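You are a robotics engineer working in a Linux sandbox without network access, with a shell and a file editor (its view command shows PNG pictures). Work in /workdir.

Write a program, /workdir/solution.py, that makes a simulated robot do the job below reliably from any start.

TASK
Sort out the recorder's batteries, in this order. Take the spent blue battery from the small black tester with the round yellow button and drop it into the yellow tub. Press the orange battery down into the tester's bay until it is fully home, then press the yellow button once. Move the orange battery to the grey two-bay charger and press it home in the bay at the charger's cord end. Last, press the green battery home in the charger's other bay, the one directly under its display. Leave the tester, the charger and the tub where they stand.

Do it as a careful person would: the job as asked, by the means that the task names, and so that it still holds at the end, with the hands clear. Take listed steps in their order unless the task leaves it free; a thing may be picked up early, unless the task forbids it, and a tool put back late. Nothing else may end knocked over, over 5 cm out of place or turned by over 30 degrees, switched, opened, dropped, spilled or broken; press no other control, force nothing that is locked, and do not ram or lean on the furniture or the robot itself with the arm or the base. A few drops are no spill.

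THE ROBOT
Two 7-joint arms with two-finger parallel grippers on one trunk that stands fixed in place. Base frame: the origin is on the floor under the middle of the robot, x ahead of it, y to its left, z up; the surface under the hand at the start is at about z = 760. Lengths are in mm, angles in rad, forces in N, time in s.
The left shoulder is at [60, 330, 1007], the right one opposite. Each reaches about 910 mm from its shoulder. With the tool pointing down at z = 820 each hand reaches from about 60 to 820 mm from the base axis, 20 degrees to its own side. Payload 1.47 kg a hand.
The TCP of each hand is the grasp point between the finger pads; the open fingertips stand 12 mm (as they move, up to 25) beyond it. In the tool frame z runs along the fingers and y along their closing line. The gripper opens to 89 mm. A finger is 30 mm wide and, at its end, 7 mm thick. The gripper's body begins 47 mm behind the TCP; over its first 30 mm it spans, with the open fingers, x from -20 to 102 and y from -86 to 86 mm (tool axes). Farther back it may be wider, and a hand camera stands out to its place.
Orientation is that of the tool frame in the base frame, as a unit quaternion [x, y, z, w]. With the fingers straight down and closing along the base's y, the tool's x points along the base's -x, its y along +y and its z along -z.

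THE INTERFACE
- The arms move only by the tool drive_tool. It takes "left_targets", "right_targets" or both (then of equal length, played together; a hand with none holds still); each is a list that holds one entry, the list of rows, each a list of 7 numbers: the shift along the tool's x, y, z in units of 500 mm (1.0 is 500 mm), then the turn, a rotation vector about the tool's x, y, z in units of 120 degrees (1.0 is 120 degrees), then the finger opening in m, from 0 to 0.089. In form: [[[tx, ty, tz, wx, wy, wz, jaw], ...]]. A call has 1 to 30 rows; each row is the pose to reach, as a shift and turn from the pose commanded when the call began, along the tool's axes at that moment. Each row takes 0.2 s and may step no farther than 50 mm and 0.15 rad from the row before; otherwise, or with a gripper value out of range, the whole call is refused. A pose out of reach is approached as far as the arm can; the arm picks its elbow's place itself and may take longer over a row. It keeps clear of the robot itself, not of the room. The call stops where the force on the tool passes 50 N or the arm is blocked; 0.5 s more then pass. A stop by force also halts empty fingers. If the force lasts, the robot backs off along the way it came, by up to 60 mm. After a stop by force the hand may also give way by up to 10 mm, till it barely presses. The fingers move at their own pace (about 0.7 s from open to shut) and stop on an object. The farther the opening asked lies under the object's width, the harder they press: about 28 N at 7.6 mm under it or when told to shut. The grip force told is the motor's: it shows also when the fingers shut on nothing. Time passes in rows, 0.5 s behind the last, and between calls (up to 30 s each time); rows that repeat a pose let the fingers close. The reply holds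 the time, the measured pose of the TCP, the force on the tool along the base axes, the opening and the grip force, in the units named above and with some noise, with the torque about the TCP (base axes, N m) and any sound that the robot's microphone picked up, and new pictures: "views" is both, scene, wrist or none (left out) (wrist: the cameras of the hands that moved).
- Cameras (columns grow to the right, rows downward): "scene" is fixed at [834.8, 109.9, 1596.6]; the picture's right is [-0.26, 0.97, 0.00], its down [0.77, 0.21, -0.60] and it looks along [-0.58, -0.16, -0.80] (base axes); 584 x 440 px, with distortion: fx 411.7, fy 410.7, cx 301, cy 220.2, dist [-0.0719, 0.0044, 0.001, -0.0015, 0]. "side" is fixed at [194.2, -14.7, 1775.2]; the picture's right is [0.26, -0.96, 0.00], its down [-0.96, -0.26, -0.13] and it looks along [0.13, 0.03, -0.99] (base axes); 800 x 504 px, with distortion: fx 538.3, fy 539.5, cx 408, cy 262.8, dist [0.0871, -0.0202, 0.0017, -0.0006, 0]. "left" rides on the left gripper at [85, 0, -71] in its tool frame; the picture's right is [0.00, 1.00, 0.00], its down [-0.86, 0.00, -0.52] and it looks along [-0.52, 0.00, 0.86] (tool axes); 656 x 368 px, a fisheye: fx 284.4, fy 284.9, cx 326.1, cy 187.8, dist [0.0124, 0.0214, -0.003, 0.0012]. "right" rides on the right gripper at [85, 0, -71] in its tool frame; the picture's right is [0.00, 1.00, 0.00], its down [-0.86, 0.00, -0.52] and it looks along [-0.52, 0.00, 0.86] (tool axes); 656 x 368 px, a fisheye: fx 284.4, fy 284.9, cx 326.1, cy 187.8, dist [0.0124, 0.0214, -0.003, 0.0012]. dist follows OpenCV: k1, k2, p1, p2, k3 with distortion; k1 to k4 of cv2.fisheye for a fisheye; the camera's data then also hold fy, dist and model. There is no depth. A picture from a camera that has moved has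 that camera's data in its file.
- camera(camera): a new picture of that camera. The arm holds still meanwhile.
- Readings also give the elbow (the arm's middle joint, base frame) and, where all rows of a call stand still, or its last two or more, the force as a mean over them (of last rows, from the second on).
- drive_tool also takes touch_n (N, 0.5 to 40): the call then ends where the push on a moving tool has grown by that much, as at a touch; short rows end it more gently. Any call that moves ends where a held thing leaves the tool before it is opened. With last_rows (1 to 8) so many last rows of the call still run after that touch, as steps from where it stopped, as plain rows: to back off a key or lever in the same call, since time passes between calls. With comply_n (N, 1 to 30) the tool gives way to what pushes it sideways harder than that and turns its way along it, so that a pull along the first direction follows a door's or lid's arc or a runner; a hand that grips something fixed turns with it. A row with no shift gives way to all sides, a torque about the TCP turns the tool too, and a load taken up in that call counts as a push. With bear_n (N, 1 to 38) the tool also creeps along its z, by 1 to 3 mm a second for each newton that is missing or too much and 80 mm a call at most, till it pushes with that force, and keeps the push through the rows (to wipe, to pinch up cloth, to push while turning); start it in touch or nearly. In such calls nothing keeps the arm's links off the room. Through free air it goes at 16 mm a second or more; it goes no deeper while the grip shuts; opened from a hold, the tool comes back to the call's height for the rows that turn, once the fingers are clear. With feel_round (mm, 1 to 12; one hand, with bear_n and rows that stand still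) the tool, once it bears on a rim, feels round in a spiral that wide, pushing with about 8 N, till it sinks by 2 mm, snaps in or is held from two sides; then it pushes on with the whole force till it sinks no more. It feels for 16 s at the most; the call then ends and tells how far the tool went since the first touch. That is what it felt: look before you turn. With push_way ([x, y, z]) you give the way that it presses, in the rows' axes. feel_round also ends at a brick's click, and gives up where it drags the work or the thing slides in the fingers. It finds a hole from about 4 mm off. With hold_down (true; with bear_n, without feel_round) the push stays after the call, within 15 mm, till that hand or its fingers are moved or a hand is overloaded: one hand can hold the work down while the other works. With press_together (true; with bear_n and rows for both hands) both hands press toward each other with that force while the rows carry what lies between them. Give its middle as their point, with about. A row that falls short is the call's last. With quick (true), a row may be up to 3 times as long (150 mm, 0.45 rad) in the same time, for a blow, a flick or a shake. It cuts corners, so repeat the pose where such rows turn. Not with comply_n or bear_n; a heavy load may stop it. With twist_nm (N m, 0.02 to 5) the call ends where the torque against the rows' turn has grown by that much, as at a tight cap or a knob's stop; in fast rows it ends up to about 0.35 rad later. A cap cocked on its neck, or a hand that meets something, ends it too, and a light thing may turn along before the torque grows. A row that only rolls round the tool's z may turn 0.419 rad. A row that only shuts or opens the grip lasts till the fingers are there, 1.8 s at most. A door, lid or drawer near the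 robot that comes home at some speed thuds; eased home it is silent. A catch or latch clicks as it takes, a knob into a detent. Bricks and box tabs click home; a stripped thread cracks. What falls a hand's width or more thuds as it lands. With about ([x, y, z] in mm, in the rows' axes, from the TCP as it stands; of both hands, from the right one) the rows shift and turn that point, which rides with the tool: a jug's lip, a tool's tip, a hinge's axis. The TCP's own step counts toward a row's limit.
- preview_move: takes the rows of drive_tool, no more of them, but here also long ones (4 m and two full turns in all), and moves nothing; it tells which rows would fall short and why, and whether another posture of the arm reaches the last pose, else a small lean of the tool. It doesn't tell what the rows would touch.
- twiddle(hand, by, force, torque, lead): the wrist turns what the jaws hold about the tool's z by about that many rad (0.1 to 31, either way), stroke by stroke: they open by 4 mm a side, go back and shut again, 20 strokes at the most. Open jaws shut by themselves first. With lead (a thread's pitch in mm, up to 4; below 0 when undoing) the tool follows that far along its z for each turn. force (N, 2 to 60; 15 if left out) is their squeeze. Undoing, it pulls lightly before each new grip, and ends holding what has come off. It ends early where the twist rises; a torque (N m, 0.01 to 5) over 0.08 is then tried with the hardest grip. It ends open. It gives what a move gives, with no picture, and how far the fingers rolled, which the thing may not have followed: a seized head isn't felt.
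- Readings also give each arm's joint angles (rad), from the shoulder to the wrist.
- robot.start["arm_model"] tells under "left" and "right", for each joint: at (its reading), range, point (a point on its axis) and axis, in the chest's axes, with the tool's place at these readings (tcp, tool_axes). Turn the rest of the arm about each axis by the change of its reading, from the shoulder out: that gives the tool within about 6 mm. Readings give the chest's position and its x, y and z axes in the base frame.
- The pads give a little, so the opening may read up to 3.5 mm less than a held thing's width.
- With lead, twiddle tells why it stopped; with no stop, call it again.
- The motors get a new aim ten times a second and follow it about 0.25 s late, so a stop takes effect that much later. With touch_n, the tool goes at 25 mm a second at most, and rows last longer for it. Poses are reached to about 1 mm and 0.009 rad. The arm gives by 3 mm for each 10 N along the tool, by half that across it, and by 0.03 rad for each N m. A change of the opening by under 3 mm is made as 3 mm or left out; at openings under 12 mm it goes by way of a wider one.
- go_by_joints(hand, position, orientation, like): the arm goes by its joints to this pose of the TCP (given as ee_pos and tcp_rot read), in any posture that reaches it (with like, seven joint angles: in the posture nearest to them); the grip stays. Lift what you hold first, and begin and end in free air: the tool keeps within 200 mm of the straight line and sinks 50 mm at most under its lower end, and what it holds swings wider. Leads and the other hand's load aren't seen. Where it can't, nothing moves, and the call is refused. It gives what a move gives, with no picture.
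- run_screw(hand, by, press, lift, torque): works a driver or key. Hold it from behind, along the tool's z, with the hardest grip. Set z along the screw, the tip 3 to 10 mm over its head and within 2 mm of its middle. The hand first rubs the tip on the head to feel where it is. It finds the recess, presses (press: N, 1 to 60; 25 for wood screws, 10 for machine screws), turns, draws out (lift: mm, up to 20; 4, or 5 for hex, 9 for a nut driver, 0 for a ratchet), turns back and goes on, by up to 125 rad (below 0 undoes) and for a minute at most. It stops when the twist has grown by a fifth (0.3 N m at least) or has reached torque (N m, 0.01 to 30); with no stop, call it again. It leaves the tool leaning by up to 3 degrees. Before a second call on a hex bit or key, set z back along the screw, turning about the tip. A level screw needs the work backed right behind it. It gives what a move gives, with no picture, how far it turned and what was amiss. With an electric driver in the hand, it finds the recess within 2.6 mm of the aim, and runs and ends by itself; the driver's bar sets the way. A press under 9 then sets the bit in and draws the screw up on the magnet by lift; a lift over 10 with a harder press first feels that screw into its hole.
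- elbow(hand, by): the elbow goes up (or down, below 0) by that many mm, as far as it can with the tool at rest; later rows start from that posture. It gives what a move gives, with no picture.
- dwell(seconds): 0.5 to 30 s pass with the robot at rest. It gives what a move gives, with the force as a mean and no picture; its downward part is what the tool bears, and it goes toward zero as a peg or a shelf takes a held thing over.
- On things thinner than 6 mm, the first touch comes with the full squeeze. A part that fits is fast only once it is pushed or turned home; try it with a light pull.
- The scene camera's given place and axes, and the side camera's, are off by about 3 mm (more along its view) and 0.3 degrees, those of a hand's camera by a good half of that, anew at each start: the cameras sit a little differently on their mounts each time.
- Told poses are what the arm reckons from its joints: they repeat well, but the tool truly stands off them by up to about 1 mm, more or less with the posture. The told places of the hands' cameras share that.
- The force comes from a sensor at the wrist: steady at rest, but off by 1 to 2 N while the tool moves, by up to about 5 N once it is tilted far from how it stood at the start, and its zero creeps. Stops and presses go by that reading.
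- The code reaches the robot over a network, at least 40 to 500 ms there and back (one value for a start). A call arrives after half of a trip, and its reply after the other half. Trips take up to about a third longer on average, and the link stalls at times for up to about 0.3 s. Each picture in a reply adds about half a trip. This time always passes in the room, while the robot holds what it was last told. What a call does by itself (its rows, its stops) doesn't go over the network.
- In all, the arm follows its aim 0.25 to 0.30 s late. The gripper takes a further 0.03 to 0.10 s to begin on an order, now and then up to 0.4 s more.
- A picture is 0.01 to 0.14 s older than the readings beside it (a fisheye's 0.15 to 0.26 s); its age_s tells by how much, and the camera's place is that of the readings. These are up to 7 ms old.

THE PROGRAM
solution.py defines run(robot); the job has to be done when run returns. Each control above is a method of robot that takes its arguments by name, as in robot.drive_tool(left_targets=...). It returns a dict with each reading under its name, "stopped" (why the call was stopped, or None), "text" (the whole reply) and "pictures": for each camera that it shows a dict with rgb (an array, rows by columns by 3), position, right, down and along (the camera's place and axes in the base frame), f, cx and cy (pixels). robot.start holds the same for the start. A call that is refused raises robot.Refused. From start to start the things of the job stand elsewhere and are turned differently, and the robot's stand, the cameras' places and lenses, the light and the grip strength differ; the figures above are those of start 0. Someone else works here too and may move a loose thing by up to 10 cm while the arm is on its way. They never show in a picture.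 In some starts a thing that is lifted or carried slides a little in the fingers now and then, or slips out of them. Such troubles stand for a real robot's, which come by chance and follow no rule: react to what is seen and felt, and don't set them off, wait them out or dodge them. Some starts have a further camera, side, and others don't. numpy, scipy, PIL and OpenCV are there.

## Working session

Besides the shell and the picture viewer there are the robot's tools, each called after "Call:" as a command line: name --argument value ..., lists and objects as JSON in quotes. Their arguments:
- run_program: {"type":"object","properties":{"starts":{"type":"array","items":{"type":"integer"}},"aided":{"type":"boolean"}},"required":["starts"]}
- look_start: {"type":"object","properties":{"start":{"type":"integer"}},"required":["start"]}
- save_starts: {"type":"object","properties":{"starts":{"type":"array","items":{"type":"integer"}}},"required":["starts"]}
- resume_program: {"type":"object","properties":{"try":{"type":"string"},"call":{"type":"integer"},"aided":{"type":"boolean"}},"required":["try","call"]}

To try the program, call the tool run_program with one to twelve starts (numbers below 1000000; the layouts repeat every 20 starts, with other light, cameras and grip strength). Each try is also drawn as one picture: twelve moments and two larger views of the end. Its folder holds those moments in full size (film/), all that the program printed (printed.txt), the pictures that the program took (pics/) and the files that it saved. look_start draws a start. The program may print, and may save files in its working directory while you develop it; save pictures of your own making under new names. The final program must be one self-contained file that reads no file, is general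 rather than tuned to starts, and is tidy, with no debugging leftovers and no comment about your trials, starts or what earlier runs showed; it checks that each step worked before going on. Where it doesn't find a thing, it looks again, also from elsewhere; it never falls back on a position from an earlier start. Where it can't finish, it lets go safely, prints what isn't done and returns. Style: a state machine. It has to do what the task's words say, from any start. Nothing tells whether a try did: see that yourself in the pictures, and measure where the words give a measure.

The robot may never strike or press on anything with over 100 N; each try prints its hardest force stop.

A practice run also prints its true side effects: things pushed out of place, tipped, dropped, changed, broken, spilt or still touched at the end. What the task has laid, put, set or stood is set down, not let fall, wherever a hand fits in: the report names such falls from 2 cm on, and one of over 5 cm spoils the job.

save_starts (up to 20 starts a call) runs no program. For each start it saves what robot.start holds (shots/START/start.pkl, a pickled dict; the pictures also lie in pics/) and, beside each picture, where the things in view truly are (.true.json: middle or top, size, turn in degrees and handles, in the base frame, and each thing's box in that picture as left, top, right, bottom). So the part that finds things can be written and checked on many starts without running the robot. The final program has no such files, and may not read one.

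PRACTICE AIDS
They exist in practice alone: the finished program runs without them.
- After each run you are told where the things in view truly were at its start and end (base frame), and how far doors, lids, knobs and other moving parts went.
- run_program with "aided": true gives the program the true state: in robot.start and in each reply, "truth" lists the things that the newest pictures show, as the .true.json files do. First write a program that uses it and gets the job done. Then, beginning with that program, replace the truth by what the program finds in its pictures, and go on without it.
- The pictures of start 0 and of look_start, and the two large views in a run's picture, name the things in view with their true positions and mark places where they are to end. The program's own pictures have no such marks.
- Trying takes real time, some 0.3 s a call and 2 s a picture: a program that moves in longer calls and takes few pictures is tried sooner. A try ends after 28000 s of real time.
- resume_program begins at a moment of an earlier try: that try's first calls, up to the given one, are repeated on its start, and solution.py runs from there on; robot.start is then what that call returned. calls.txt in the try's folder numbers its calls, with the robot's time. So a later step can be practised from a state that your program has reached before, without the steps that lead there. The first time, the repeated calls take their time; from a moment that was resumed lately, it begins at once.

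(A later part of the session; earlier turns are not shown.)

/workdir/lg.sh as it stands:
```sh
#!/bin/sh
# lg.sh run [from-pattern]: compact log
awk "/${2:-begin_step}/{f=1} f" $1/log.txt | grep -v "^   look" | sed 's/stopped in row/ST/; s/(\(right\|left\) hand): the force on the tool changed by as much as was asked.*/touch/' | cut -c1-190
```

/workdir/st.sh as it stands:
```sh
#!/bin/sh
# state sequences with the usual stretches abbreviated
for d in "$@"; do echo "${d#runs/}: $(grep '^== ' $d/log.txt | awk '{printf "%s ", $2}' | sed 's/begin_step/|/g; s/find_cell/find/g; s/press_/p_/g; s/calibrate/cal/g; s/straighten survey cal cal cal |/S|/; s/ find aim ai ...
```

Call:
run_program --starts '[21,22,23,25,26,28,30,33]'

```text
start 21: the program ran to its end; ended at 312 s after 179 calls; force stops 0; side effects: none; picture: runs/019_start21/film.png
truly, at the start (base frame, mm): alkaline battery middle [519.0, -190.0, 779.0], turned 90.0 degrees; used battery tub middle [324.0, -133.0, 803.0], turned 103.0 degrees; rechargeable battery middle [421.0, -221.0, 767.0], turned 49.0 degrees; tester bay top [519.0, -190.0, 771.0], turned 90.0 degrees; test key middle [549.0, -169.0, 781.0], slid to -0.0 (shut 0.0, open 1.0); rear charger bay top [437.0, -52.0, 777.0], turned 94.0 degrees; rechargeable battery middle [524.0, 20.0, 767.0], turned 20.0 degrees; front charger bay top [459.0, -50.0, 777.0], turned 94.0 degrees; headphones middle [371.0, -350.0, 800.0], turned 90.0 degrees; battery charger plug middle [287.0, 12.0, 828.0], turned 90.0 degrees; card backup drive plug middle [287.0, 108.0, 828.0], turned 90.0 degrees; battery tester middle [540.0, -190.0, 770.0], turned 90.0 degrees; battery charger middle [465.0, -50.0, 773.0], turned 94.0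 degrees; battery charger cord middle [344.0, -19.0, 768.0]; card backup drive cord middle [350.0, 132.0, 768.0]; copy key middle [504.0, 148.0, 792.0], slid to -0.0 (shut 0.0, open 1.0)
truly, at the end (base frame, mm): alkaline battery middle [324.0, -134.0, 771.0], turned 130.0 degrees; used battery tub middle [324.0, -133.0, 803.0], turned 103.0 degrees; rechargeable battery middle [438.0, -52.0, 785.0], turned 94.0 degrees; tester bay top [520.0, -190.0, 771.0], turned 90.0 degrees; test key middle [550.0, -169.0, 781.0], slid to -0.0 (shut 0.0, open 1.0); rear charger bay top [437.0, -52.0, 777.0], turned 94.0 degrees; rechargeable battery middle [459.0, -50.0, 785.0], turned 94.0 degrees; front charger bay top [459.0, -50.0, 777.0], turned 94.0 degrees; headphones middle [371.0, -350.0, 800.0], turned 90.0 degrees; card backup drive plug middle [287.0, 108.0, 828.0], turned 90.0 degrees; card backup drive cord middle [350.0, 132.0, 768.0]; headphone cable middle [379.0, -569.0, 762.0]; copy key middle [504.0, 148.0, 792.0], slid to -0.0 (shut 0.0, open 1.0); card backup drive middle [480.0, 150.0, 776.0], turned 85.0 degrees; battery tester middle [541.0, -190.0, 770.0], turned 90.0 degrees; battery charger plug middle [287.0, 12.0, 828.0], turned 90.0 degrees
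truly, parts that move: test key slides from 0 (shut) to 1 (open) mm: -0 at the start, -0 to -0 on the way, -0 at the end; copy key slides from 0 (shut) to 1 (open) mm: -0 at the start, -0 to -0 on the way, -0 at the end; power switch slides from 0 (shut) to 9 (open) mm: 0 at the start, 0 to 0 on the way, 0 at the end
The job is done.

start 22: the program ran to its end; ended at 415 s after 252 calls; force stops 0; side effects: none; picture: runs/019_start22/film.png
truly, at the start (base frame, mm): alkaline battery middle [469.0, -190.0, 779.0], turned 90.0 degrees; used battery tub middle [261.0, -136.0, 803.0], turned -121.0 degrees; rechargeable battery middle [390.0, -242.0, 767.0], turned -28.0 degrees; tester bay top [469.0, -190.0, 771.0], turned 90.0 degrees; test key middle [499.0, -169.0, 781.0], slid to -0.0 (shut 0.0, open 1.0); rear charger bay top [387.0, -52.0, 777.0], turned 94.0 degrees; rechargeable battery middle [469.0, 31.0, 767.0], turned -80.0 degrees; front charger bay top [409.0, -50.0, 777.0], turned 94.0 degrees; headphones middle [321.0, -350.0, 800.0], turned 90.0 degrees; battery tester middle [490.0, -190.0, 770.0], turned 90.0 degrees; card backup drive plug middle [237.0, 108.0, 828.0], turned 90.0 degrees; battery charger plug middle [237.0, 12.0, 828.0], turned 90.0 degrees; headphone cable middle [329.0, -570.0, 762.0]; copy key middle [454.0, 148.0, 792.0], slid to -0.0 (shut 0.0, open 1.0); card backup drive middle [430.0, 150.0, 776.0], turned 85.0 degrees; card backup drive cord middle [300.0, 132.0, 768.0]
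truly, at the end (base frame, mm): alkaline battery middle [254.0, -134.0, 771.0], turned 132.0 degrees; used battery tub middle [260.0, -137.0, 803.0], turned -119.0 degrees; rechargeable battery middle [390.0, -48.0, 785.0], turned 95.0 degrees; tester bay top [470.0, -188.0, 771.0], turned 91.0 degrees; test key middle [499.0, -166.0, 781.0], slid to -0.0 (shut 0.0, open 1.0); rear charger bay top [390.0, -48.0, 777.0], turned 95.0 degrees; rechargeable battery middle [412.0, -46.0, 785.0], turned 95.0 degrees; front charger bay top [412.0, -45.0, 777.0], turned 95.0 degrees; headphones middle [321.0, -350.0, 800.0], turned 90.0 degrees; card backup drive plug middle [237.0, 108.0, 828.0], turned 90.0 degrees; copy key middle [454.0, 148.0, 792.0], slid to -0.0 (shut 0.0, open 1.0); card backup drive middle [430.0, 150.0, 776.0], turned 85.0 degrees; card backup drive cord middle [300.0, 132.0, 768.0]; battery tester middle [491.0, -187.0, 770.0], turned 91.0 degrees; headphone cable middle [329.0, -570.0, 762.0]; battery tray middle [580.0, 250.0, 767.0], turned 90.0 degrees
truly, parts that move: test key slides from 0 (shut) to 1 (open) mm: -0 at the start, -0 to -0 on the way, -0 at the end; copy key slides from 0 (shut) to 1 (open) mm: -0 at the start, -0 to -0 on the way, -0 at the end; power switch slides from 0 (shut) to 9 (open) mm: 0 at the start, 0 to 0 on the way, 0 at the end
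INSERT: the battery slipped out of the fingers
The job is done.

start 23: the program ran to its end; ended at 323 s after 175 calls; force stops 0; side effects: none; picture: runs/019_start23/film.png
truly, at the start (base frame, mm): alkaline battery middle [569.0, -140.0, 779.0], turned 90.0 degrees; used battery tub middle [354.0, -149.0, 803.0], turned -165.0 degrees; rechargeable battery middle [484.0, -91.0, 767.0], turned -6.0 degrees; tester bay top [569.0, -140.0, 771.0], turned 90.0 degrees; test key middle [599.0, -119.0, 781.0], slid to -0.0 (shut 0.0, open 1.0); rear charger bay top [487.0, -2.0, 777.0], turned 94.0 degrees; rechargeable battery middle [718.0, 120.0, 767.0], turned 8.0 degrees; front charger bay top [509.0, 0.0, 777.0], turned 94.0 degrees; battery charger plug middle [337.0, 62.0, 828.0], turned 90.0 degrees; card backup drive plug middle [337.0, 158.0, 828.0], turned 90.0 degrees; headphones middle [421.0, -300.0, 800.0], turned 90.0 degrees; battery charger cord middle [394.0, 31.0, 768.0]; card backup drive cord middle [400.0, 182.0, 768.0]; battery charger middle [515.0, 0.0, 773.0], turned 94.0 degrees; copy key middle [554.0, 198.0, 792.0], slid to -0.0 (shut 0.0, open 1.0); card backup drive middle [530.0, 200.0, 776.0], turned 85.0 degrees
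truly, at the end (base frame, mm): alkaline battery middle [353.0, -151.0, 771.0], turned 110.0 degrees; used battery tub middle [354.0, -149.0, 803.0], turned -165.0 degrees; rechargeable battery middle [488.0, -2.0, 785.0], turned 94.0 degrees; tester bay top [566.0, -140.0, 771.0], turned 91.0 degrees; test key middle [596.0, -119.0, 781.0], slid to -0.0 (shut 0.0, open 1.0); rear charger bay top [487.0, -2.0, 777.0], turned 94.0 degrees; rechargeable battery middle [509.0, -1.0, 785.0], turned 94.0 degrees; front charger bay top [509.0, 0.0, 777.0], turned 94.0 degrees; headphones middle [421.0, -300.0, 800.0], turned 90.0 degrees; card backup drive plug middle [337.0, 158.0, 828.0], turned 90.0 degrees; card backup drive cord middle [400.0, 182.0, 768.0]; headphone cable middle [429.0, -519.0, 762.0]; battery charger plug middle [337.0, 62.0, 828.0], turned 90.0 degrees; card backup drive middle [530.0, 200.0, 776.0], turned 85.0 degrees; copy key middle [554.0, 198.0, 792.0], slid to -0.0 (shut 0.0, open 1.0); headphone plug middle [546.0, -590.0, 764.0], turned 90.0 degrees
truly, parts that move: test key slides from 0 (shut) to 1 (open) mm: -0 at the start, -0 to -0 on the way, -0 at the end; copy key slides from 0 (shut) to 1 (open) mm: -0 at the start, -0 to -0 on the way, -0 at the end; desk stand clutch turns from 0 (shut) to 120 (open) degrees: 0 at the start, 0 to 0 on the way, 0 at the end; desk stand column slides from 0 (shut) to 65 (open) mm: -0 at the start, -0 to -0 on the way, -0 at the end; red wing screw turns from 0 (shut) to 120 (open) degrees: 0 at the start, 0 to 0 on the way, 0 at the end
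The job is done.

start 25: the program ran to its end; ended at 314 s after 179 calls; force stops 0; side effects: none; picture: runs/019_start25/film.png
truly, at the start (base frame, mm): alkaline battery middle [519.0, -140.0, 779.0], turned 90.0 degrees; used battery tub middle [276.0, -147.0, 803.0], turned 167.0 degrees; rechargeable battery middle [394.0, -148.0, 767.0], turned 27.0 degrees; tester bay top [519.0, -140.0, 771.0], turned 90.0 degrees; test key middle [549.0, -119.0, 781.0], slid to -0.0 (shut 0.0, open 1.0); rear charger bay top [437.0, -2.0, 777.0], turned 94.0 degrees; rechargeable battery middle [585.0, 44.0, 767.0], turned 66.0 degrees; front charger bay top [459.0, 0.0, 777.0], turned 94.0 degrees; battery charger plug middle [287.0, 62.0, 828.0], turned 90.0 degrees; headphones middle [371.0, -300.0, 800.0], turned 90.0 degrees; card backup drive plug middle [287.0, 158.0, 828.0], turned 90.0 degrees; battery charger cord middle [344.0, 31.0, 768.0]; battery charger middle [465.0, 0.0, 773.0], turned 94.0 degrees; copy key middle [504.0, 198.0, 792.0], slid to -0.0 (shut 0.0, open 1.0); card backup drive cord middle [350.0, 182.0, 768.0]; card backup drive middle [480.0, 200.0, 776.0], turned 85.0 degrees
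truly, at the end (base frame, mm): alkaline battery middle [275.0, -149.0, 771.0], turned 131.0 degrees; used battery tub middle [276.0, -147.0, 803.0], turned 167.0 degrees; rechargeable battery middle [438.0, -2.0, 785.0], turned 94.0 degrees; tester bay top [518.0, -141.0, 771.0], turned 91.0 degrees; test key middle [548.0, -119.0, 781.0], slid to -0.0 (shut 0.0, open 1.0); rear charger bay top [438.0, -2.0, 777.0], turned 94.0 degrees; rechargeable battery middle [459.0, 0.0, 785.0], turned 94.0 degrees; front charger bay top [459.0, -1.0, 777.0], turned 94.0 degrees; headphones middle [371.0, -300.0, 800.0], turned 90.0 degrees; card backup drive plug middle [287.0, 158.0, 828.0], turned 90.0 degrees; card backup drive cord middle [350.0, 182.0, 768.0]; headphone cable middle [379.0, -519.0, 762.0]; copy key middle [504.0, 198.0, 792.0], slid to -0.0 (shut 0.0, open 1.0); card backup drive middle [480.0, 200.0, 776.0], turned 85.0 degrees; battery charger plug middle [287.0, 62.0, 828.0], turned 90.0 degrees; headphone plug middle [496.0, -590.0, 764.0], turned 90.0 degrees
truly, parts that move: test key slides from 0 (shut) to 1 (open) mm: -0 at the start, -0 to -0 on the way, -0 at the end; copy key slides from 0 (shut) to 1 (open) mm: -0 at the start, -0 to -0 on the way, -0 at the end
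The job is done.

start 26: the program ran to its end; ended at 375 s after 189 calls; force stops 0; side effects: none; picture: runs/019_start26/film.png
truly, at the start (base frame, mm): alkaline battery middle [519.0, -190.0, 779.0], turned 90.0 degrees; used battery tub middle [300.0, -127.0, 803.0], turned -77.0 degrees; rechargeable battery middle [394.0, -212.0, 767.0], turned 1.0 degrees; tester bay top [519.0, -190.0, 771.0], turned 90.0 degrees; test key middle [549.0, -169.0, 781.0], slid to -0.0 (shut 0.0, open 1.0); rear charger bay top [437.0, -52.0, 777.0], turned 94.0 degrees; rechargeable battery middle [486.0, 61.0, 767.0], turned -97.0 degrees; front charger bay top [459.0, -50.0, 777.0], turned 94.0 degrees; headphones middle [371.0, -350.0, 800.0], turned 90.0 degrees; battery charger plug middle [287.0, 12.0, 828.0], turned 90.0 degrees; card backup drive plug middle [287.0, 108.0, 828.0], turned 90.0 degrees; battery tester middle [540.0, -190.0, 770.0], turned 90.0 degrees; battery charger cord middle [344.0, -19.0, 768.0]; card backup drive cord middle [350.0, 132.0, 768.0]; battery charger middle [465.0, -50.0, 773.0], turned 94.0 degrees; copy key middle [504.0, 148.0, 792.0], slid to -0.0 (shut 0.0, open 1.0)
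truly, at the end (base frame, mm): alkaline battery middle [300.0, -127.0, 771.0], turned 130.0 degrees; used battery tub middle [300.0, -127.0, 803.0], turned -77.0 degrees; rechargeable battery middle [437.0, -51.0, 785.0], turned 94.0 degrees; tester bay top [519.0, -187.0, 771.0], turned 90.0 degrees; test key middle [549.0, -167.0, 781.0], slid to -0.0 (shut 0.0, open 1.0); rear charger bay top [437.0, -51.0, 777.0], turned 94.0 degrees; rechargeable battery middle [460.0, -49.0, 785.0], turned 94.0 degrees; front charger bay top [459.0, -50.0, 777.0], turned 94.0 degrees; headphones middle [371.0, -350.0, 800.0], turned 90.0 degrees; card backup drive plug middle [287.0, 108.0, 828.0], turned 90.0 degrees; card backup drive cord middle [350.0, 132.0, 768.0]; headphone cable middle [379.0, -569.0, 762.0]; copy key middle [504.0, 149.0, 792.0], slid to -0.0 (shut 0.0, open 1.0); card backup drive middle [480.0, 151.0, 776.0], turned 85.0 degrees; battery tester middle [540.0, -188.0, 770.0], turned 90.0 degrees; battery charger plug middle [287.0, 12.0, 828.0], turned 90.0 degrees
truly, parts that move: test key slides from 0 (shut) to 1 (open) mm: -0 at the start, -0 to -0 on the way, -0 at the end; copy key slides from 0 (shut) to 1 (open) mm: -0 at the start, -0 to -0 on the way, -0 at the end; power switch slides from 0 (shut) to 9 (open) mm: 0 at the start, 0 to 0 on the way, 0 at the end
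The job is done.

start 28: the program ran to its end; ended at 295 s after 177 calls; force stops 0; side effects: none; picture: runs/019_start28/film.png
truly, at the start (base frame, mm): alkaline battery middle [519.0, -90.0, 779.0], turned 90.0 degrees; used battery tub middle [338.0, -71.0, 803.0], turned -107.0 degrees; rechargeable battery middle [448.0, -60.0, 767.0], turned 149.0 degrees; tester bay top [519.0, -90.0, 771.0], turned 90.0 degrees; test key middle [549.0, -69.0, 781.0], slid to -0.0 (shut 0.0, open 1.0); rear charger bay top [437.0, 48.0, 777.0], turned 94.0 degrees; rechargeable battery middle [576.0, 122.0, 767.0], turned -25.0 degrees; front charger bay top [459.0, 50.0, 777.0], turned 94.0 degrees; headphones middle [371.0, -250.0, 800.0], turned 90.0 degrees; battery charger plug middle [287.0, 112.0, 828.0], turned 90.0 degrees; card backup drive plug middle [287.0, 208.0, 828.0], turned 90.0 degrees; battery charger cord middle [344.0, 81.0, 768.0]; card backup drive cord middle [350.0, 232.0, 768.0]; battery charger middle [465.0, 50.0, 773.0], turned 94.0 degrees; copy key middle [504.0, 248.0, 792.0], slid to -0.0 (shut 0.0, open 1.0); card backup drive middle [480.0, 250.0, 776.0], turned 85.0 degrees
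truly, at the end (base frame, mm): alkaline battery middle [339.0, -75.0, 771.0], turned 129.0 degrees; used battery tub middle [339.0, -71.0, 803.0], turned -107.0 degrees; rechargeable battery middle [439.0, 48.0, 785.0], turned 94.0 degrees; tester bay top [518.0, -88.0, 771.0], turned 91.0 degrees; test key middle [548.0, -66.0, 781.0], slid to -0.0 (shut 0.0, open 1.0); rear charger bay top [438.0, 48.0, 777.0], turned 94.0 degrees; rechargeable battery middle [461.0, 49.0, 785.0], turned 94.0 degrees; front charger bay top [460.0, 50.0, 777.0], turned 94.0 degrees; card backup drive plug middle [287.0, 208.0, 828.0], turned 90.0 degrees; headphones middle [371.0, -250.0, 800.0], turned 90.0 degrees; card backup drive cord middle [350.0, 232.0, 768.0]; headphone cable middle [379.0, -469.0, 762.0]; battery charger plug middle [287.0, 112.0, 828.0], turned 90.0 degrees; copy key middle [504.0, 248.0, 792.0], slid to -0.0 (shut 0.0, open 1.0); card backup drive middle [480.0, 250.0, 776.0], turned 85.0 degrees; headphone plug middle [496.0, -540.0, 764.0], turned 90.0 degrees
truly, parts that move: test key slides from 0 (shut) to 1 (open) mm: -0 at the start, -0 to -0 on the way, -0 at the end; copy key slides from 0 (shut) to 1 (open) mm: -0 at the start, -0 to -0 on the way, -0 at the end
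The job is done.

start 30: the program ran to its end; ended at 421 s after 206 calls; force stops 0; side effects: none; picture: runs/019_start30/film.png
truly, at the start (base frame, mm): alkaline battery middle [519.0, -140.0, 779.0], turned 90.0 degrees; used battery tub middle [313.0, -121.0, 803.0], turned -65.0 degrees; rechargeable battery middle [432.0, -81.0, 767.0], turned 42.0 degrees; tester bay top [519.0, -140.0, 771.0], turned 90.0 degrees; test key middle [549.0, -119.0, 781.0], slid to -0.0 (shut 0.0, open 1.0); rear charger bay top [437.0, -2.0, 777.0], turned 94.0 degrees; rechargeable battery middle [492.0, 115.0, 767.0], turned 171.0 degrees; front charger bay top [459.0, 0.0, 777.0], turned 94.0 degrees; battery charger plug middle [287.0, 62.0, 828.0], turned 90.0 degrees; card backup drive plug middle [287.0, 158.0, 828.0], turned 90.0 degrees; battery charger cord middle [344.0, 31.0, 768.0]; card backup drive cord middle [350.0, 182.0, 768.0]; copy key middle [504.0, 198.0, 792.0], slid to -0.0 (shut 0.0, open 1.0); battery charger middle [465.0, 0.0, 773.0], turned 94.0 degrees; card backup drive middle [480.0, 200.0, 776.0], turned 85.0 degrees; headphones middle [371.0, -300.0, 800.0], turned 90.0 degrees
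truly, at the end (base frame, mm): alkaline battery middle [310.0, -119.0, 771.0], turned 130.0 degrees; used battery tub middle [313.0, -121.0, 803.0], turned -65.0 degrees; rechargeable battery middle [438.0, -2.0, 785.0], turned 94.0 degrees; tester bay top [518.0, -139.0, 771.0], turned 90.0 degrees; test key middle [548.0, -118.0, 781.0], slid to -0.0 (shut 0.0, open 1.0); rear charger bay top [438.0, -2.0, 777.0], turned 94.0 degrees; rechargeable battery middle [460.0, 0.0, 785.0], turned 95.0 degrees; front charger bay top [460.0, -1.0, 777.0], turned 94.0 degrees; headphones middle [371.0, -300.0, 800.0], turned 90.0 degrees; card backup drive plug middle [287.0, 158.0, 828.0], turned 90.0 degrees; card backup drive cord middle [350.0, 182.0, 768.0]; headphone cable middle [379.0, -519.0, 762.0]; copy key middle [504.0, 198.0, 792.0], slid to -0.0 (shut 0.0, open 1.0); card backup drive middle [480.0, 200.0, 776.0], turned 85.0 degrees; battery charger plug middle [287.0, 62.0, 828.0], turned 90.0 degrees; headphone plug middle [496.0, -590.0, 764.0], turned 90.0 degrees
truly, parts that move: test key slides from 0 (shut) to 1 (open) mm: -0 at the start, -0 to -0 on the way, -0 at the end; copy key slides from 0 (shut) to 1 (open) mm: -0 at the start, -0 to -0 on the way, -0 at the end
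The job is done.

start 33: the program ran to its end; ended at 594 s after 338 calls; force stops 0; side effects: none; picture: runs/019_start33/film.png
truly, at the start (base frame, mm): alkaline battery middle [469.0, -190.0, 779.0], turned 90.0 degrees; used battery tub middle [232.0, -146.0, 803.0], turned 76.0 degrees; rechargeable battery middle [349.0, -170.0, 767.0], turned 133.0 degrees; tester bay top [469.0, -190.0, 771.0], turned 90.0 degrees; test key middle [499.0, -169.0, 781.0], slid to -0.0 (shut 0.0, open 1.0); rear charger bay top [387.0, -52.0, 777.0], turned 94.0 degrees; rechargeable battery middle [467.0, 64.0, 767.0], turned -123.0 degrees; front charger bay top [409.0, -50.0, 777.0], turned 94.0 degrees; headphones middle [321.0, -350.0, 800.0], turned 90.0 degrees; battery tester middle [490.0, -190.0, 770.0], turned 90.0 degrees; battery charger plug middle [237.0, 12.0, 828.0], turned 90.0 degrees; card backup drive plug middle [237.0, 108.0, 828.0], turned 90.0 degrees; battery charger middle [415.0, -50.0, 773.0], turned 94.0 degrees; card flap middle [735.0, -416.0, 836.0], turned to -0.0 degrees (shut 0.0, open 140.0); copy key middle [454.0, 148.0, 792.0], slid to -0.0 (shut 0.0, open 1.0); headphone cable middle [329.0, -569.0, 762.0]
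truly, at the end (base frame, mm): alkaline battery middle [276.0, -235.0, 771.0], turned 109.0 degrees; used battery tub middle [275.0, -230.0, 803.0], turned 77.0 degrees; rechargeable battery middle [392.0, -45.0, 785.0], turned 94.0 degrees; tester bay top [470.0, -190.0, 771.0], turned 91.0 degrees; test key middle [500.0, -169.0, 781.0], slid to -0.0 (shut 0.0, open 1.0); rear charger bay top [393.0, -45.0, 777.0], turned 94.0 degrees; rechargeable battery middle [414.0, -44.0, 784.0], turned 94.0 degrees; front charger bay top [414.0, -44.0, 777.0], turned 94.0 degrees; headphones middle [321.0, -350.0, 800.0], turned 90.0 degrees; card backup drive plug middle [237.0, 108.0, 828.0], turned 90.0 degrees; copy key middle [454.0, 148.0, 792.0], slid to -0.0 (shut 0.0, open 1.0); card backup drive middle [430.0, 150.0, 776.0], turned 85.0 degrees; card backup drive cord middle [300.0, 132.0, 768.0]; battery tester middle [491.0, -190.0, 770.0], turned 91.0 degrees; headphone cable middle [329.0, -569.0, 762.0]; battery tray middle [580.0, 250.0, 767.0], turned 90.0 degrees
truly, parts that move: test key slides from 0 (shut) to 1 (open) mm: -0 at the start, -0 to -0 on the way, -0 at the end; card flap turns from 0 (shut) to 140 (open) degrees: -0 at the start, -0 to -0 on the way, -0 at the end; copy key slides from 0 (shut) to 1 (open) mm: -0 at the start, -0 to -0 on the way, -0 at the end; power switch slides from 0 (shut) to 9 (open) mm: 0 at the start, 0 to 0 on the way, 0 at the end
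PRESS_HOME: the right arm fell short
STRAIGHTEN: the right arm fell short
The job is done.
```

```bash
cd /workdir; ./st.sh runs/019_*; grep "^INS" runs/019_*/log.txt | cut -c15-17,30- | sed 's/touched//' | awk '$10>7.5 || 1' | grep -c . ; grep "^INS" runs/019_*/log.txt | cut -c15-17,30- | sed 's/touched//' | awk '$10>7'
```

```text
019_start21: S|T|I|K|I| find aim aim aim grasp insert find p_home |F  0.43 0.45 
019_start22: S|T|I|K|Iaim aim grasp insert recover find p_home aim aim grasp insert find p_home | find aim aim grasp set_asideI|F  0.53 0.27 
019_start23: S|T|I|K|I|I|F  0.28 0.17 
019_start25: S|T|I|K|I|I|F  0.26 0.24 
019_start26: S|T|I|K|I| find aim aim aim aim grasp insert find p_home |F  0.38 0.41 
019_start28: S|T|I|K|I|I|F  0.39 0.39 
019_start30: straighten survey cal cal cal cal |T| find aim aim aim grasp insert find p_home |K|I|I|F  1.12 0.44 0.36 
019_start33: S|T|I|K|I| find aim aim grasp insert insert find p_home aim aim grasp insert find p_home aim aim grasp insert find p_home straighten recover find p_home |F  0.36 0.22 
47
21/right orang tester u 0.47 v -0.12 w 3.20 heldu -0.22  True
21/right orang charger u 0.22 v 0.67 w -0.91 heldu 0.04  False
21/right green charger u -0.09 v -0.68 w 6.78 heldu 0.04  True
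22/right orang tester u 0.84 v 0.37 w 3.22 heldu -0.42  True
22/right orang charger u -1.36 v -0.50 w 6.29 heldu -0.49  True
22/right orang charger u -0.09 v 0.34 w 0.24 heldu -0.38  False
22/right green charger u -0.57 v 0.27 w 8.74 heldu -0.20  True
22/right green charger u 1.67 v 0.54 w 3.53 heldu -0.20  True
23/right orang tester u 0.37 v -0.35 w 4.73 heldu -0.12  True
23/right orang charger u 0.49 v 0.48 w 0.01 heldu -0.11  False
23/left green charger u -0.34 v -0.21 w 4.84 heldu -0.26  True
25/right orang tester u 0.60 v -0.12 w 1.63 heldu -0.00  True
25/right orang charger u -0.02 v 0.43 w -0.43 heldu 0.06  False
25/left green charger u -0.91 v -0.31 w 8.76 heldu -1.22  True
25/left green charger u 0.82 v 0.36 w 0.06 heldu -1.22  False
26/right orang tester u -0.36 v -0.50 w 2.78 heldu -0.25  True
26/right orang charger u -0.28 v 0.12 w -0.45 heldu -0.53  False
26/right green charger u -0.16 v -0.85 w 7.31 heldu -0.36  True
26/right green charger u 1.30 v 0.11 w 6.74 heldu -0.36  True
28/right orang tester u 0.41 v -0.53 w 4.58 heldu -0.32  True
28/right orang charger u -0.19 v -0.72 w -0.04 heldu -0.21  True
28/left green charger u 0.22 v 0.28 w 1.52 heldu 0.28  True
30/right orang tester u 0.84 v 0.30 w 3.83 heldu -0.81  True
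30/right orang charger u 0.21 v -0.36 w -0.67 heldu -0.78  False
30/left green charger u -0.98 v 0.55 w 6.91 heldu -0.03  True
30/left green charger u 0.40 v 0.20 w 3.22 heldu -0.03  True
33/right orang tester u 0.35 v 0.22 w 3.98 heldu 0.21  True
33/right orang charger u 0.58 v -0.02 w 0.44 heldu 0.25  False
33/left green charger u -0.42 v -0.51 w 8.31 heldu 0.83  True
33/left green charger u 0.78 v -0.59 w 7.71 heldu 0.83  True
33/left green charger u -1.33 v -0.65 w 9.41 heldu 0.83  True
33/left green charger u -0.11 v -0.43 w 8.41 heldu 0.83  True
33/left green charger u 1.39 v -0.42 w 9.51 heldu 0.83  True
33/left green charger u -1.76 v 0.38 w 9.41 heldu 0.83  True
33/left green charger u 1.91 v -0.16 w 9.61 heldu 0.83  True
33/left green charger u -3.46 v -1.01 w 9.41 heldu 0.83  True
33/left green charger u -0.09 v 0.03 w 8.21 heldu 0.77  True
33/left green charger u 0.83 v -0.61 w 7.44 heldu 0.77  True
33/left green charger u -1.30 v -0.53 w 9.22 heldu 0.77  True
33/left green charger u -0.09 v -0.41 w 7.82 heldu 0.77  True
33/left green charger u 0.99 v -0.25 w 7.91 heldu 0.77  True
33/left green charger u -2.53 v -0.09 w 8.91 heldu 0.77  True
33/left green charger u 2.85 v 0.46 w 9.56 heldu 0.77  True
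33/left green charger u -3.99 v -0.06 w 8.99 heldu 0.77  True
33/left green charger u -0.92 v 0.14 w 9.09 heldu 0.77  True
33/right green charger u 0.08 v 0.05 w 4.19 heldu -0.09  True
33/right green charger u 0.25 v -0.27 w 2.07 heldu -0.14  True
```

```bash
cd /workdir; ./lg.sh runs/019_start33 "todo=2" | grep -v "see tub\|see tester\|  held" | cut -c1-200 | head -120
```

```text
== begin_step t=216 right todo=2
== find_cell t=216 right todo=2
   r 4 zmax 905 to [ 499.6 -167.8  905. ] h-0 l0.00 err [-0.6 -0.1 -1. ] w0.0 q [0.4 0.  0.4]  
   r 4 zmax 905 to [ 410.1 -211.4  905. ] h20 l0.25 err [0.1 0.5 0.5] w0.0 q [ 0.4 -0.1 -0. ]  
   see orange battery 110.0 0.5s [ 471.8 -188.7  777.6] 90.5 s1.24 u1.00; [ 471.8 -188.7  776.8] 90.6 s1.24 u1.00;
   see charger 110.0 0.4s [415.4 -49.  786.6] 94.1 s1.21 u1.00; [415.4 -49.  786.6] 94.1 s1.21 u1.00;
== aim t=220 right todo=2
   grip cost 9.0 [ 471.8 -188.7  803.6] turn 90 lean 0 off [ 0.   0.  25.3] open 62 rest True direct True 0.2s
   r 4 zmax 914 to [ 471.8 -188.7  913.6] h1 l0.00 err [ 0.8 -0.1 -0.4] w0.0 q [0.3 0.  0.3]  
   see charger 110.0 0.4s [414.7 -48.5 786.1] 93.9 s1.24 u0.94; [414.7 -48.5 786.1] 93.9 s1.24 u0.94;
   fit orange battery [ 471.8 -188.9  781.3] [90.4 -0.6] u0.92 like 1.28
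== aim t=226 right todo=2
   grip cost 8.9 [ 471.8 -188.9  803.6] turn 90 lean 0 off [ 0.   0.  25.3] open 62 rest True direct True 0.2s
== grasp t=226 right todo=2
   r 1 zmax 914 to [ 471.8 -188.9  913.6] h0 l0.00 err [-0.1  0.1  0.3] w62.0 q [0.3 0.  0.3]  
   r 16 zmax 894 to [ 471.8 -188.9  799.6] h0 l0.00 err [0.3 0.1 2.1] w62.4 q [0.3 0.  0.3] {'touch_n': 4.0} ST 16 touch
   r 5 zmax 802 to [ 472.1 -188.8  801.7] h0 l-0.00 err [ 0.7 -0.4  2.7] w50.3 q [0.3 0.  0.3]  
   r 2 zmax 835 to [ 472.7 -189.2  835. ] h0 l0.00 err [-1.8  0.6 -2.9] w50.3 q [0.3 0.  0.3]  
== insert t=239 right todo=2
   r 12 zmax 851 to [379.8 -50.9 851.1] h4 l0.00 err [ 1.  -0.1 -0.1] w50.3 q [0.5 0.2 0.7]  
   see charger 110.0 0.3s [414.7 -49.4 786.5] 93.9 s1.20 u0.97; [414.7 -49.4 786.5] 93.9 s1.20 u0.97;
   hold [ 0.   0.  26.1] -> [-1.4  0.3 26.5]
   r 1 zmax 851 to [388.3 -51.  850.8] h4 l0.00 err [0.6 0.1 0. ] w50.3 q [0.5 0.2 0.6]  
   r 3 zmax 828 to [388.3 -51.  824.7] h4 l0.00 err [0.6 0.3 0.3] w50.3 q [0.5 0.2 0.7] {'touch_n': 4.0} 
   r 1 zmax 824 to [388.3 -51.  824.2] h4 l0.00 err [-0.4 -0.9 -0.3] w50.3 q [0.5 0.2 0.7]  
   r 11 zmax 823 to [388.3 -51.  810.7] h4 l0.00 err [0.1 0.6 0.8] w50.3 q [0.5 0.2 0.7] {'touch_n': 2.5} 
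INS right orang charger u 0.58 v -0.02 w 0.44 heldu 0.25 touched False
   r 5 zmax 812 to [388.4 -50.4 811.5] h3 l-0.00 err [-0.1  0.   0. ] w56.6 q [0.5 0.2 0.7]  
   r 5 zmax 905 to [389.1 -50.4 905. ] h4 l-0.01 err [-0.4 -0.3  0. ] w56.6 q [0.5 0.2 0.6]  
== find_cell t=254 right todo=2
   r 6 zmax 905 to [338.  -92.4 905. ] h40 l0.25 err [-0.6  0.1  0. ] w56.6 q [ 0.6  0.1 -0. ]  
   see orange battery 110.0 0.5s [388.2 -50.9 781.3] 93.7 s1.17 u1.00; [387.8 -51.  783.4] 94.8 s1.06 u0.90;
   see charger 110.0 0.5s [415.  -49.6 788.1] 93.9 s1.20 u0.72; [415.  -49.6 788.1] 93.9 s1.20 u0.72;
== press_home t=258 right todo=2
   r 6 zmax 905 to [387.3 -51.4 905. ] h4 l0.00 err [0.  0.7 0. ] w0.0 q [0.5 0.2 0.6]  
   r 2 zmax 875 to [387.3 -51.4 845.9] h4 l0.00 err [-0.1 -0.5  0.2] w0.0 q [0.5 0.2 0.7]  
   r 1 zmax 826 to [387.3 -51.4 825.9] h4 l0.00 err [-0.4 -0.2 -0. ] w0.0 q [0.5 0.2 0.7]  
   r 20 zmax 825 to [387.3 -51.4 801.9] h4 l0.00 err [ 1.1  0.3 13.9] w0.0 q [0.5 0.2 0.7] {'touch_n': 18.0} ST 17 touch
   r 5 zmax 905 to [388.2 -51.1 905. ] h4 l0.00 err [-0.5 -0.6 -0.1] w0.0 q [0.5 0.2 0.6]  
== begin_step t=269 right todo=1
== find_cell t=269 right todo=1
   see green battery 450 2.1s [468.   56.1 768.8] -121.7 s0.88 u1.00; [475.   49.9 785.8] -122.0 s0.87 u1.00;
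   see green battery 450 0.8s [466.7  59.9 768.7] -122.6 s1.24 u0.92; [461.   42.2 786.1] -122.7 s1.23 u0.92;
   see green battery 450 1.7s [463.9  65.3 768.3] -123.9 s0.99 u0.90; [458.8  63.9 784.2] -124.0 s0.98 u0.82;
   see green battery 450 3.3s [459.8  64.6 785.4] -125.5 s0.74 u1.00; [467.7  67.1 768.3] -124.8 s0.73 u0.90;
   r 10 zmax 1050 to [ 330. -350. 1050.] h0 l0.00 err [0.1 2.  0.5] w0.0 q [ 0.2 -0.2  0.1]  
   l 9 zmax 1034 to [406.8  81.7 905. ] h-20 l0.25 err [ 0.1  0.5 -0.8] w88.9 q [0.2 0.4 0.3]  
   see green battery 110.0 0.8s [466.6  64.4 768.9] -123.0 s1.25 u1.00; [466.5  64.5 766.7] -122.7 s1.25 u0.90;
   see charger 110.0 0.5s [414.7 -49.2 787.8] 94.0 s1.22 u0.85; [414.6 -49.3 787.7] 94.0 s1.22 u0.85;
== aim t=285 left todo=1
   grip cost 9.0 [475.   59.  788.1] turn -90 lean -0.2 off [-6.   0.  20.8] open 62 rest False direct True 0.2s
   l 4 zmax 905 to [493.3  47.1 905. ] h-33 l-0.20 err [-0.4 -0.2  0.1] w88.9 q [0.3 0.4 0.1]  
   l 1 zmax 896 to [493.3  47.1 895.9] h-33 l-0.20 err [0.1 0.2 0. ] w88.9 q [0.2 0.4 0.1]  
   see charger 110.0 0.4s [414.1 -49.6 786.4] 94.0 s1.23 u0.70; [414.  -49.6 786.4] 94.0 s1.23 u0.70;
   fit green battery [466.5  64.5 767.4] [-122.4    0.8] u0.90 like 1.26
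== aim t=292 left todo=1
   grip cost 8.6 [475.   59.2 786.6] turn -90 lean -0.2 off [-6.   0.  20.8] open 62 rest False direct True 0.2s
== grasp t=292 left todo=1
   l 1 zmax 894 to [493.4  47.4 894.4] h-32 l-0.20 err [ 0.2 -0.  -0.8] w62.0 q [0.3 0.4 0.1]  
   l 15 zmax 870 to [475.   59.2 786.6] h-32 l-0.20 err [ 0.2 -0.6  0. ] w62.0 q [0.3 0.3 0.1] {'touch_n': 4.0} 
   l 5 zmax 787 to [475.2  58.6 786.6] h-33 l-0.20 err [-0.1 -0.1  0.4] w50.3 q [0.3 0.3 0.1]  
   l 3 zmax 835 to [483.2  53.3 835. ] h-33 l-0.20 err [0.  0.9 0.2] w50.3 q [0.3 0.4 0.1]  
== insert t=305 left todo=1
   l 19 zmax 851 to [449.  -47.2 851.4] h-176 l0.00 err [ 0.1 -0.6 -0.7] w50.3 q [ 0.   0.8 -2. ]  
   see charger 110.0 0.3s [414.4 -49.2 787.6] 93.7 s0.72 u0.81; [462.  -36.4 789.8] -44.5 s0.77 u0.29;
   hold [-6.   0.  21.3] -> [-6.9  0.8 21.2]
   l 3 zmax 851 to [401.8 -50.8 850.8] h-176 l0.00 err [ 0.1 -0.5 -0.1] w50.3 q [ 0.   0.9 -1.9]  
   l 4 zmax 837 to [401.8 -50.8 819.4] h-176 l0.00 err [-0.3 -0.3 -0.5] w50.3 q [ 0.   0.8 -1.9] {'touch_n': 4.0} 
   l 1 zmax 819 to [401.8 -50.8 818.9] h-176 l0.00 err [0.7 0.8 0.2] w50.3 q [ 0.   0.8 -1.9]  
   l 11 zmax 818 to [401.8 -50.8 805.4] h-176 l0.00 err [ 0.5 -0.4  8.7] w50.3 q [ 0.1  0.8 -1.9] {'touch_n': 2.5} 
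INS left green charger u -0.42 v -0.51 w 8.31 heldu 0.83 touched True
   l 1 zmax 820 to [401.8 -50.8 820.4] h-176 l0.00 err [-0.5  0.4 -0.6] w50.3 q [ 0.   0.9 -1.9]  
   l 2 zmax 821 to [401.7 -49.9 819.4] h-176 l0.00 err [-0.5 -0.8  0.6] w50.3 q [ 0.   0.9 -1.9] {'touch_n': 4.0} 
   l 1 zmax 819 to [401.7 -49.9 818.9] h-176 l0.00 err [0.2 0.2 0.1] w50.3 q [ 0.   0.8 -1.9]  
   l 11 zmax 818 to [401.7 -49.9 805.4] h-176 l0.00 err [ 0.6 -0.1  8.1] w50.3 q [ 0.1  0.8 -1.9] {'touch_n': 2.5} 
INS left green charger u 0.78 v -0.59 w 7.71 heldu 0.83 touched True
   l 1 zmax 820 to [401.7 -49.9 820.4] h-176 l0.00 err [-0.7  0.8 -0.2] w50.3 q [ 0.   0.9 -1.9]  
   l 2 zmax 821 to [401.8 -51.7 819.4] h-176 l0.00 err [-0.1 -0.8  0.2] w50.3 q [ 0.1  0.8 -1.9] {'touch_n': 4.0} 
   l 1 zmax 819 to [401.8 -51.7 818.9] h-176 l0.00 err [ 0.5  0.4 -0.7] w50.3 q [ 0.   0.8 -1.9]  
   l 11 zmax 818 to [401.8 -51.7 805.4] h-176 l0.00 err [ 0.7 -0.4  9.8] w50.3 q [ 0.1  0.8 -1.9] {'touch_n': 2.5} 
INS left green charger u -1.33 v -0.65 w 9.41 heldu 0.83 touched True
   l 1 zmax 820 to [401.8 -51.7 820.4] h-176 l0.00 err [-0.7  0.2  0. ] w50.3 q [ 0.   0.9 -1.9]  
   l 2 zmax 821 to [401.8 -50.8 819.4] h-176 l0.00 err [ 0.1  0.  -0.1] w50.3 q [ 0.   0.8 -1.9] {'touch_n': 4.0} 
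   l 1 zmax 819 to [401.8 -50.8 818.9] h-176 l0.00 err [0.  0.  0.3] w50.3 q [ 0.   0.8 -1.9]  
   l 11 zmax 818 to [401.8 -50.8 805.4] h-176 l0.00 err [ 0.4 -0.1  8.8] w50.3 q [ 0.1  0.8 -1.9] {'touch_n': 2.5} 
INS left green charger u -0.11 v -0.43 w 8.41 heldu 0.83 touched True
   l 1 zmax 820 to [401.8 -50.8 820.4] h-176 l0.00 err [-0.1 -0.9  0. ] w50.3 q [ 0.   0.8 -1.9]  
   l 2 zmax 821 to [401.7 -49.  819.4] h-176 l0.00 err [-0.4  0.3 -0.5] w50.3 q [ 0.   0.9 -1.9] {'touch_n': 4.0} 
   l 1 zmax 819 to [401.7 -49.  818.9] h-176 l0.00 err [-0.4  0.3  0. ] w50.3 q [ 0.   0.9 -1.9]  
   l 11 zmax 818 to [401.7 -49.  805.4] h-176 l0.00 err [ 0.4 -0.4  9.9] w50.3 q [ 0.   0.8 -1.9] {'touch_n': 2.5} 
INS left green charger u 1.39 v -0.42 w 9.51 heldu 0.83 touched True
   l 1 zmax 820 to [401.7 -49.  820.4] h-176 l0.00 err [-1.1  0.3 -0.2] w50.3 q [ 0.   0.9 -1.9]  
   l 2 zmax 821 to [401.9 -52.6 819.4] h-176 l0.00 err [ 0.7 -0.1 -0.1] w50.3 q [ 0.1  0.8 -1.9] {'touch_n': 4.0} 
   l 1 zmax 819 to [401.9 -52.6 818.9] h-176 l0.00 err [0.7 0.  0.5] w50.3 q [ 0.1  0.8 -1.9]  
   l 11 zmax 818 to [401.9 -52.6 805.4] h-176 l0.00 err [-0.4  0.   9.8] w50.3 q [ 0.1  0.8 -1.9] {'touch_n': 2.5} 
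INS left green charger u -1.76 v 0.38 w 9.41 heldu 0.83 touched True
   l 1 zmax 820 to [401.9 -52.6 820.4] h-176 l0.00 err [ 0.6 -0.1  0.3] w50.3 q [ 0.1  0.8 -1.9]  
   l 2 zmax 821 to [401.6 -48.1 819.4] h-176 l0.00 err [-0.9  0.  -0.1] w50.3 q [ 0.   0.9 -1.9] {'touch_n': 4.0} 
   l 1 zmax 819 to [401.6 -48.1 818.9] h-176 l0.00 err [0.2 0.6 0.4] w50.3 q [ 0.   0.9 -1.9]  
   l 11 zmax 818 to [401.6 -48.1 805.4] h-176 l0.00 err [ 0.2 -0.8 10. ] w50.3 q [ 0.   0.8 -1.9] {'touch_n': 2.5} 
INS left green charger u 1.91 v -0.16 w 9.61 heldu 0.83 touched True
   l 1 zmax 820 to [401.6 -48.1 820.4] h-176 l0.00 err [-0.4  1.  -0.3] w50.3 q [ 0.   0.9 -1.9]  
   l 2 zmax 821 to [401.9 -53.5 819.4] h-176 l0.00 err [-0.  -1.1 -0.1] w50.3 q [ 0.1  0.8 -1.9] {'touch_n': 4.0} 
   l 1 zmax 819 to [401.9 -53.5 818.9] h-176 l0.00 err [-0.5  0.7  0. ] w50.3 q [ 0.1  0.8 -1.9]  
   l 11 zmax 818 to [401.9 -53.5 805.4] h-176 l0.00 err [ 1.1 -0.7  9.8] w50.3 q [ 0.1  0.8 -1.9] {'touch_n': 2.5} 
INS left green charger u -3.46 v -1.01 w 9.41 heldu 0.83 touched True
   l 1 zmax 820 to [401.9 -53.5 820.4] h-176 l0.00 err [-0.4  0.2 -0.1] w50.3 q [ 0.1  0.8 -1.9]  
== insert t=369 left todo=1
   l 1 zmax 835 to [401.5 -53.3 835. ] h-176 l0.00 err [ 0.5 -0.1  0.1] w50.3 q [ 0.   0.9 -1.9]  
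   l 4 zmax 853 to [449.3 -46.9 852.6] h-176 l0.00 err [ 0.  -0.2  0.1] w50.3 q [ 0.   0.8 -2. ]  
   see charger 110.0 0.5s [414.4 -49.4 787.3] 93.9 s0.72 u0.83; [460.3 -33.5 789.2] -51.9 s0.99 u0.44;
   hold [-6.9  0.8 21.2] -> [-7.3  0.8 21.5]
   l 3 zmax 852 to [401.5 -51.1 852.5] h-176 l0.00 err [ 0.3 -0.1  0.1] w50.3 q [ 0.   0.9 -1.9]  
   l 4 zmax 838 to [401.5 -51.1 819.6] h-176 l0.00 err [-0.3 -0.1  0.1] w50.3 q [ 0.   0.8 -1.9] {'touch_n': 4.0} 
   l 1 zmax 819 to [401.5 -51.1 819.1] h-176 l0.00 err [-0.1  0.3  0.6] w50.3 q [ 0.1  0.8 -1.9]  
   l 11 zmax 818 to [401.5 -51.1 805.6] h-176 l0.00 err [-0.1 -0.   8.6] w50.3 q [ 0.1  0.8 -1.9] {'touch_n': 2.5} 
INS left green charger u -0.09 v 0.03 w 8.21 heldu 0.77 touched True
   l 1 zmax 821 to [401.5 -51.1 820.6] h-176 l0.00 err [-0.1  0.3 -0. ] w50.3 q [ 0.1  0.8 -1.9]  
   l 2 zmax 821 to [401.4 -50.2 819.6] h-176 l0.00 err [-0.1 -0.6 -0.4] w50.3 q [ 0.1  0.8 -1.9] {'touch_n': 4.0} 
   l 1 zmax 819 to [401.4 -50.2 819.1] h-176 l0.00 err [ 0.4  0.2 -0.1] w50.3 q [ 0.1  0.8 -1.9]  
```

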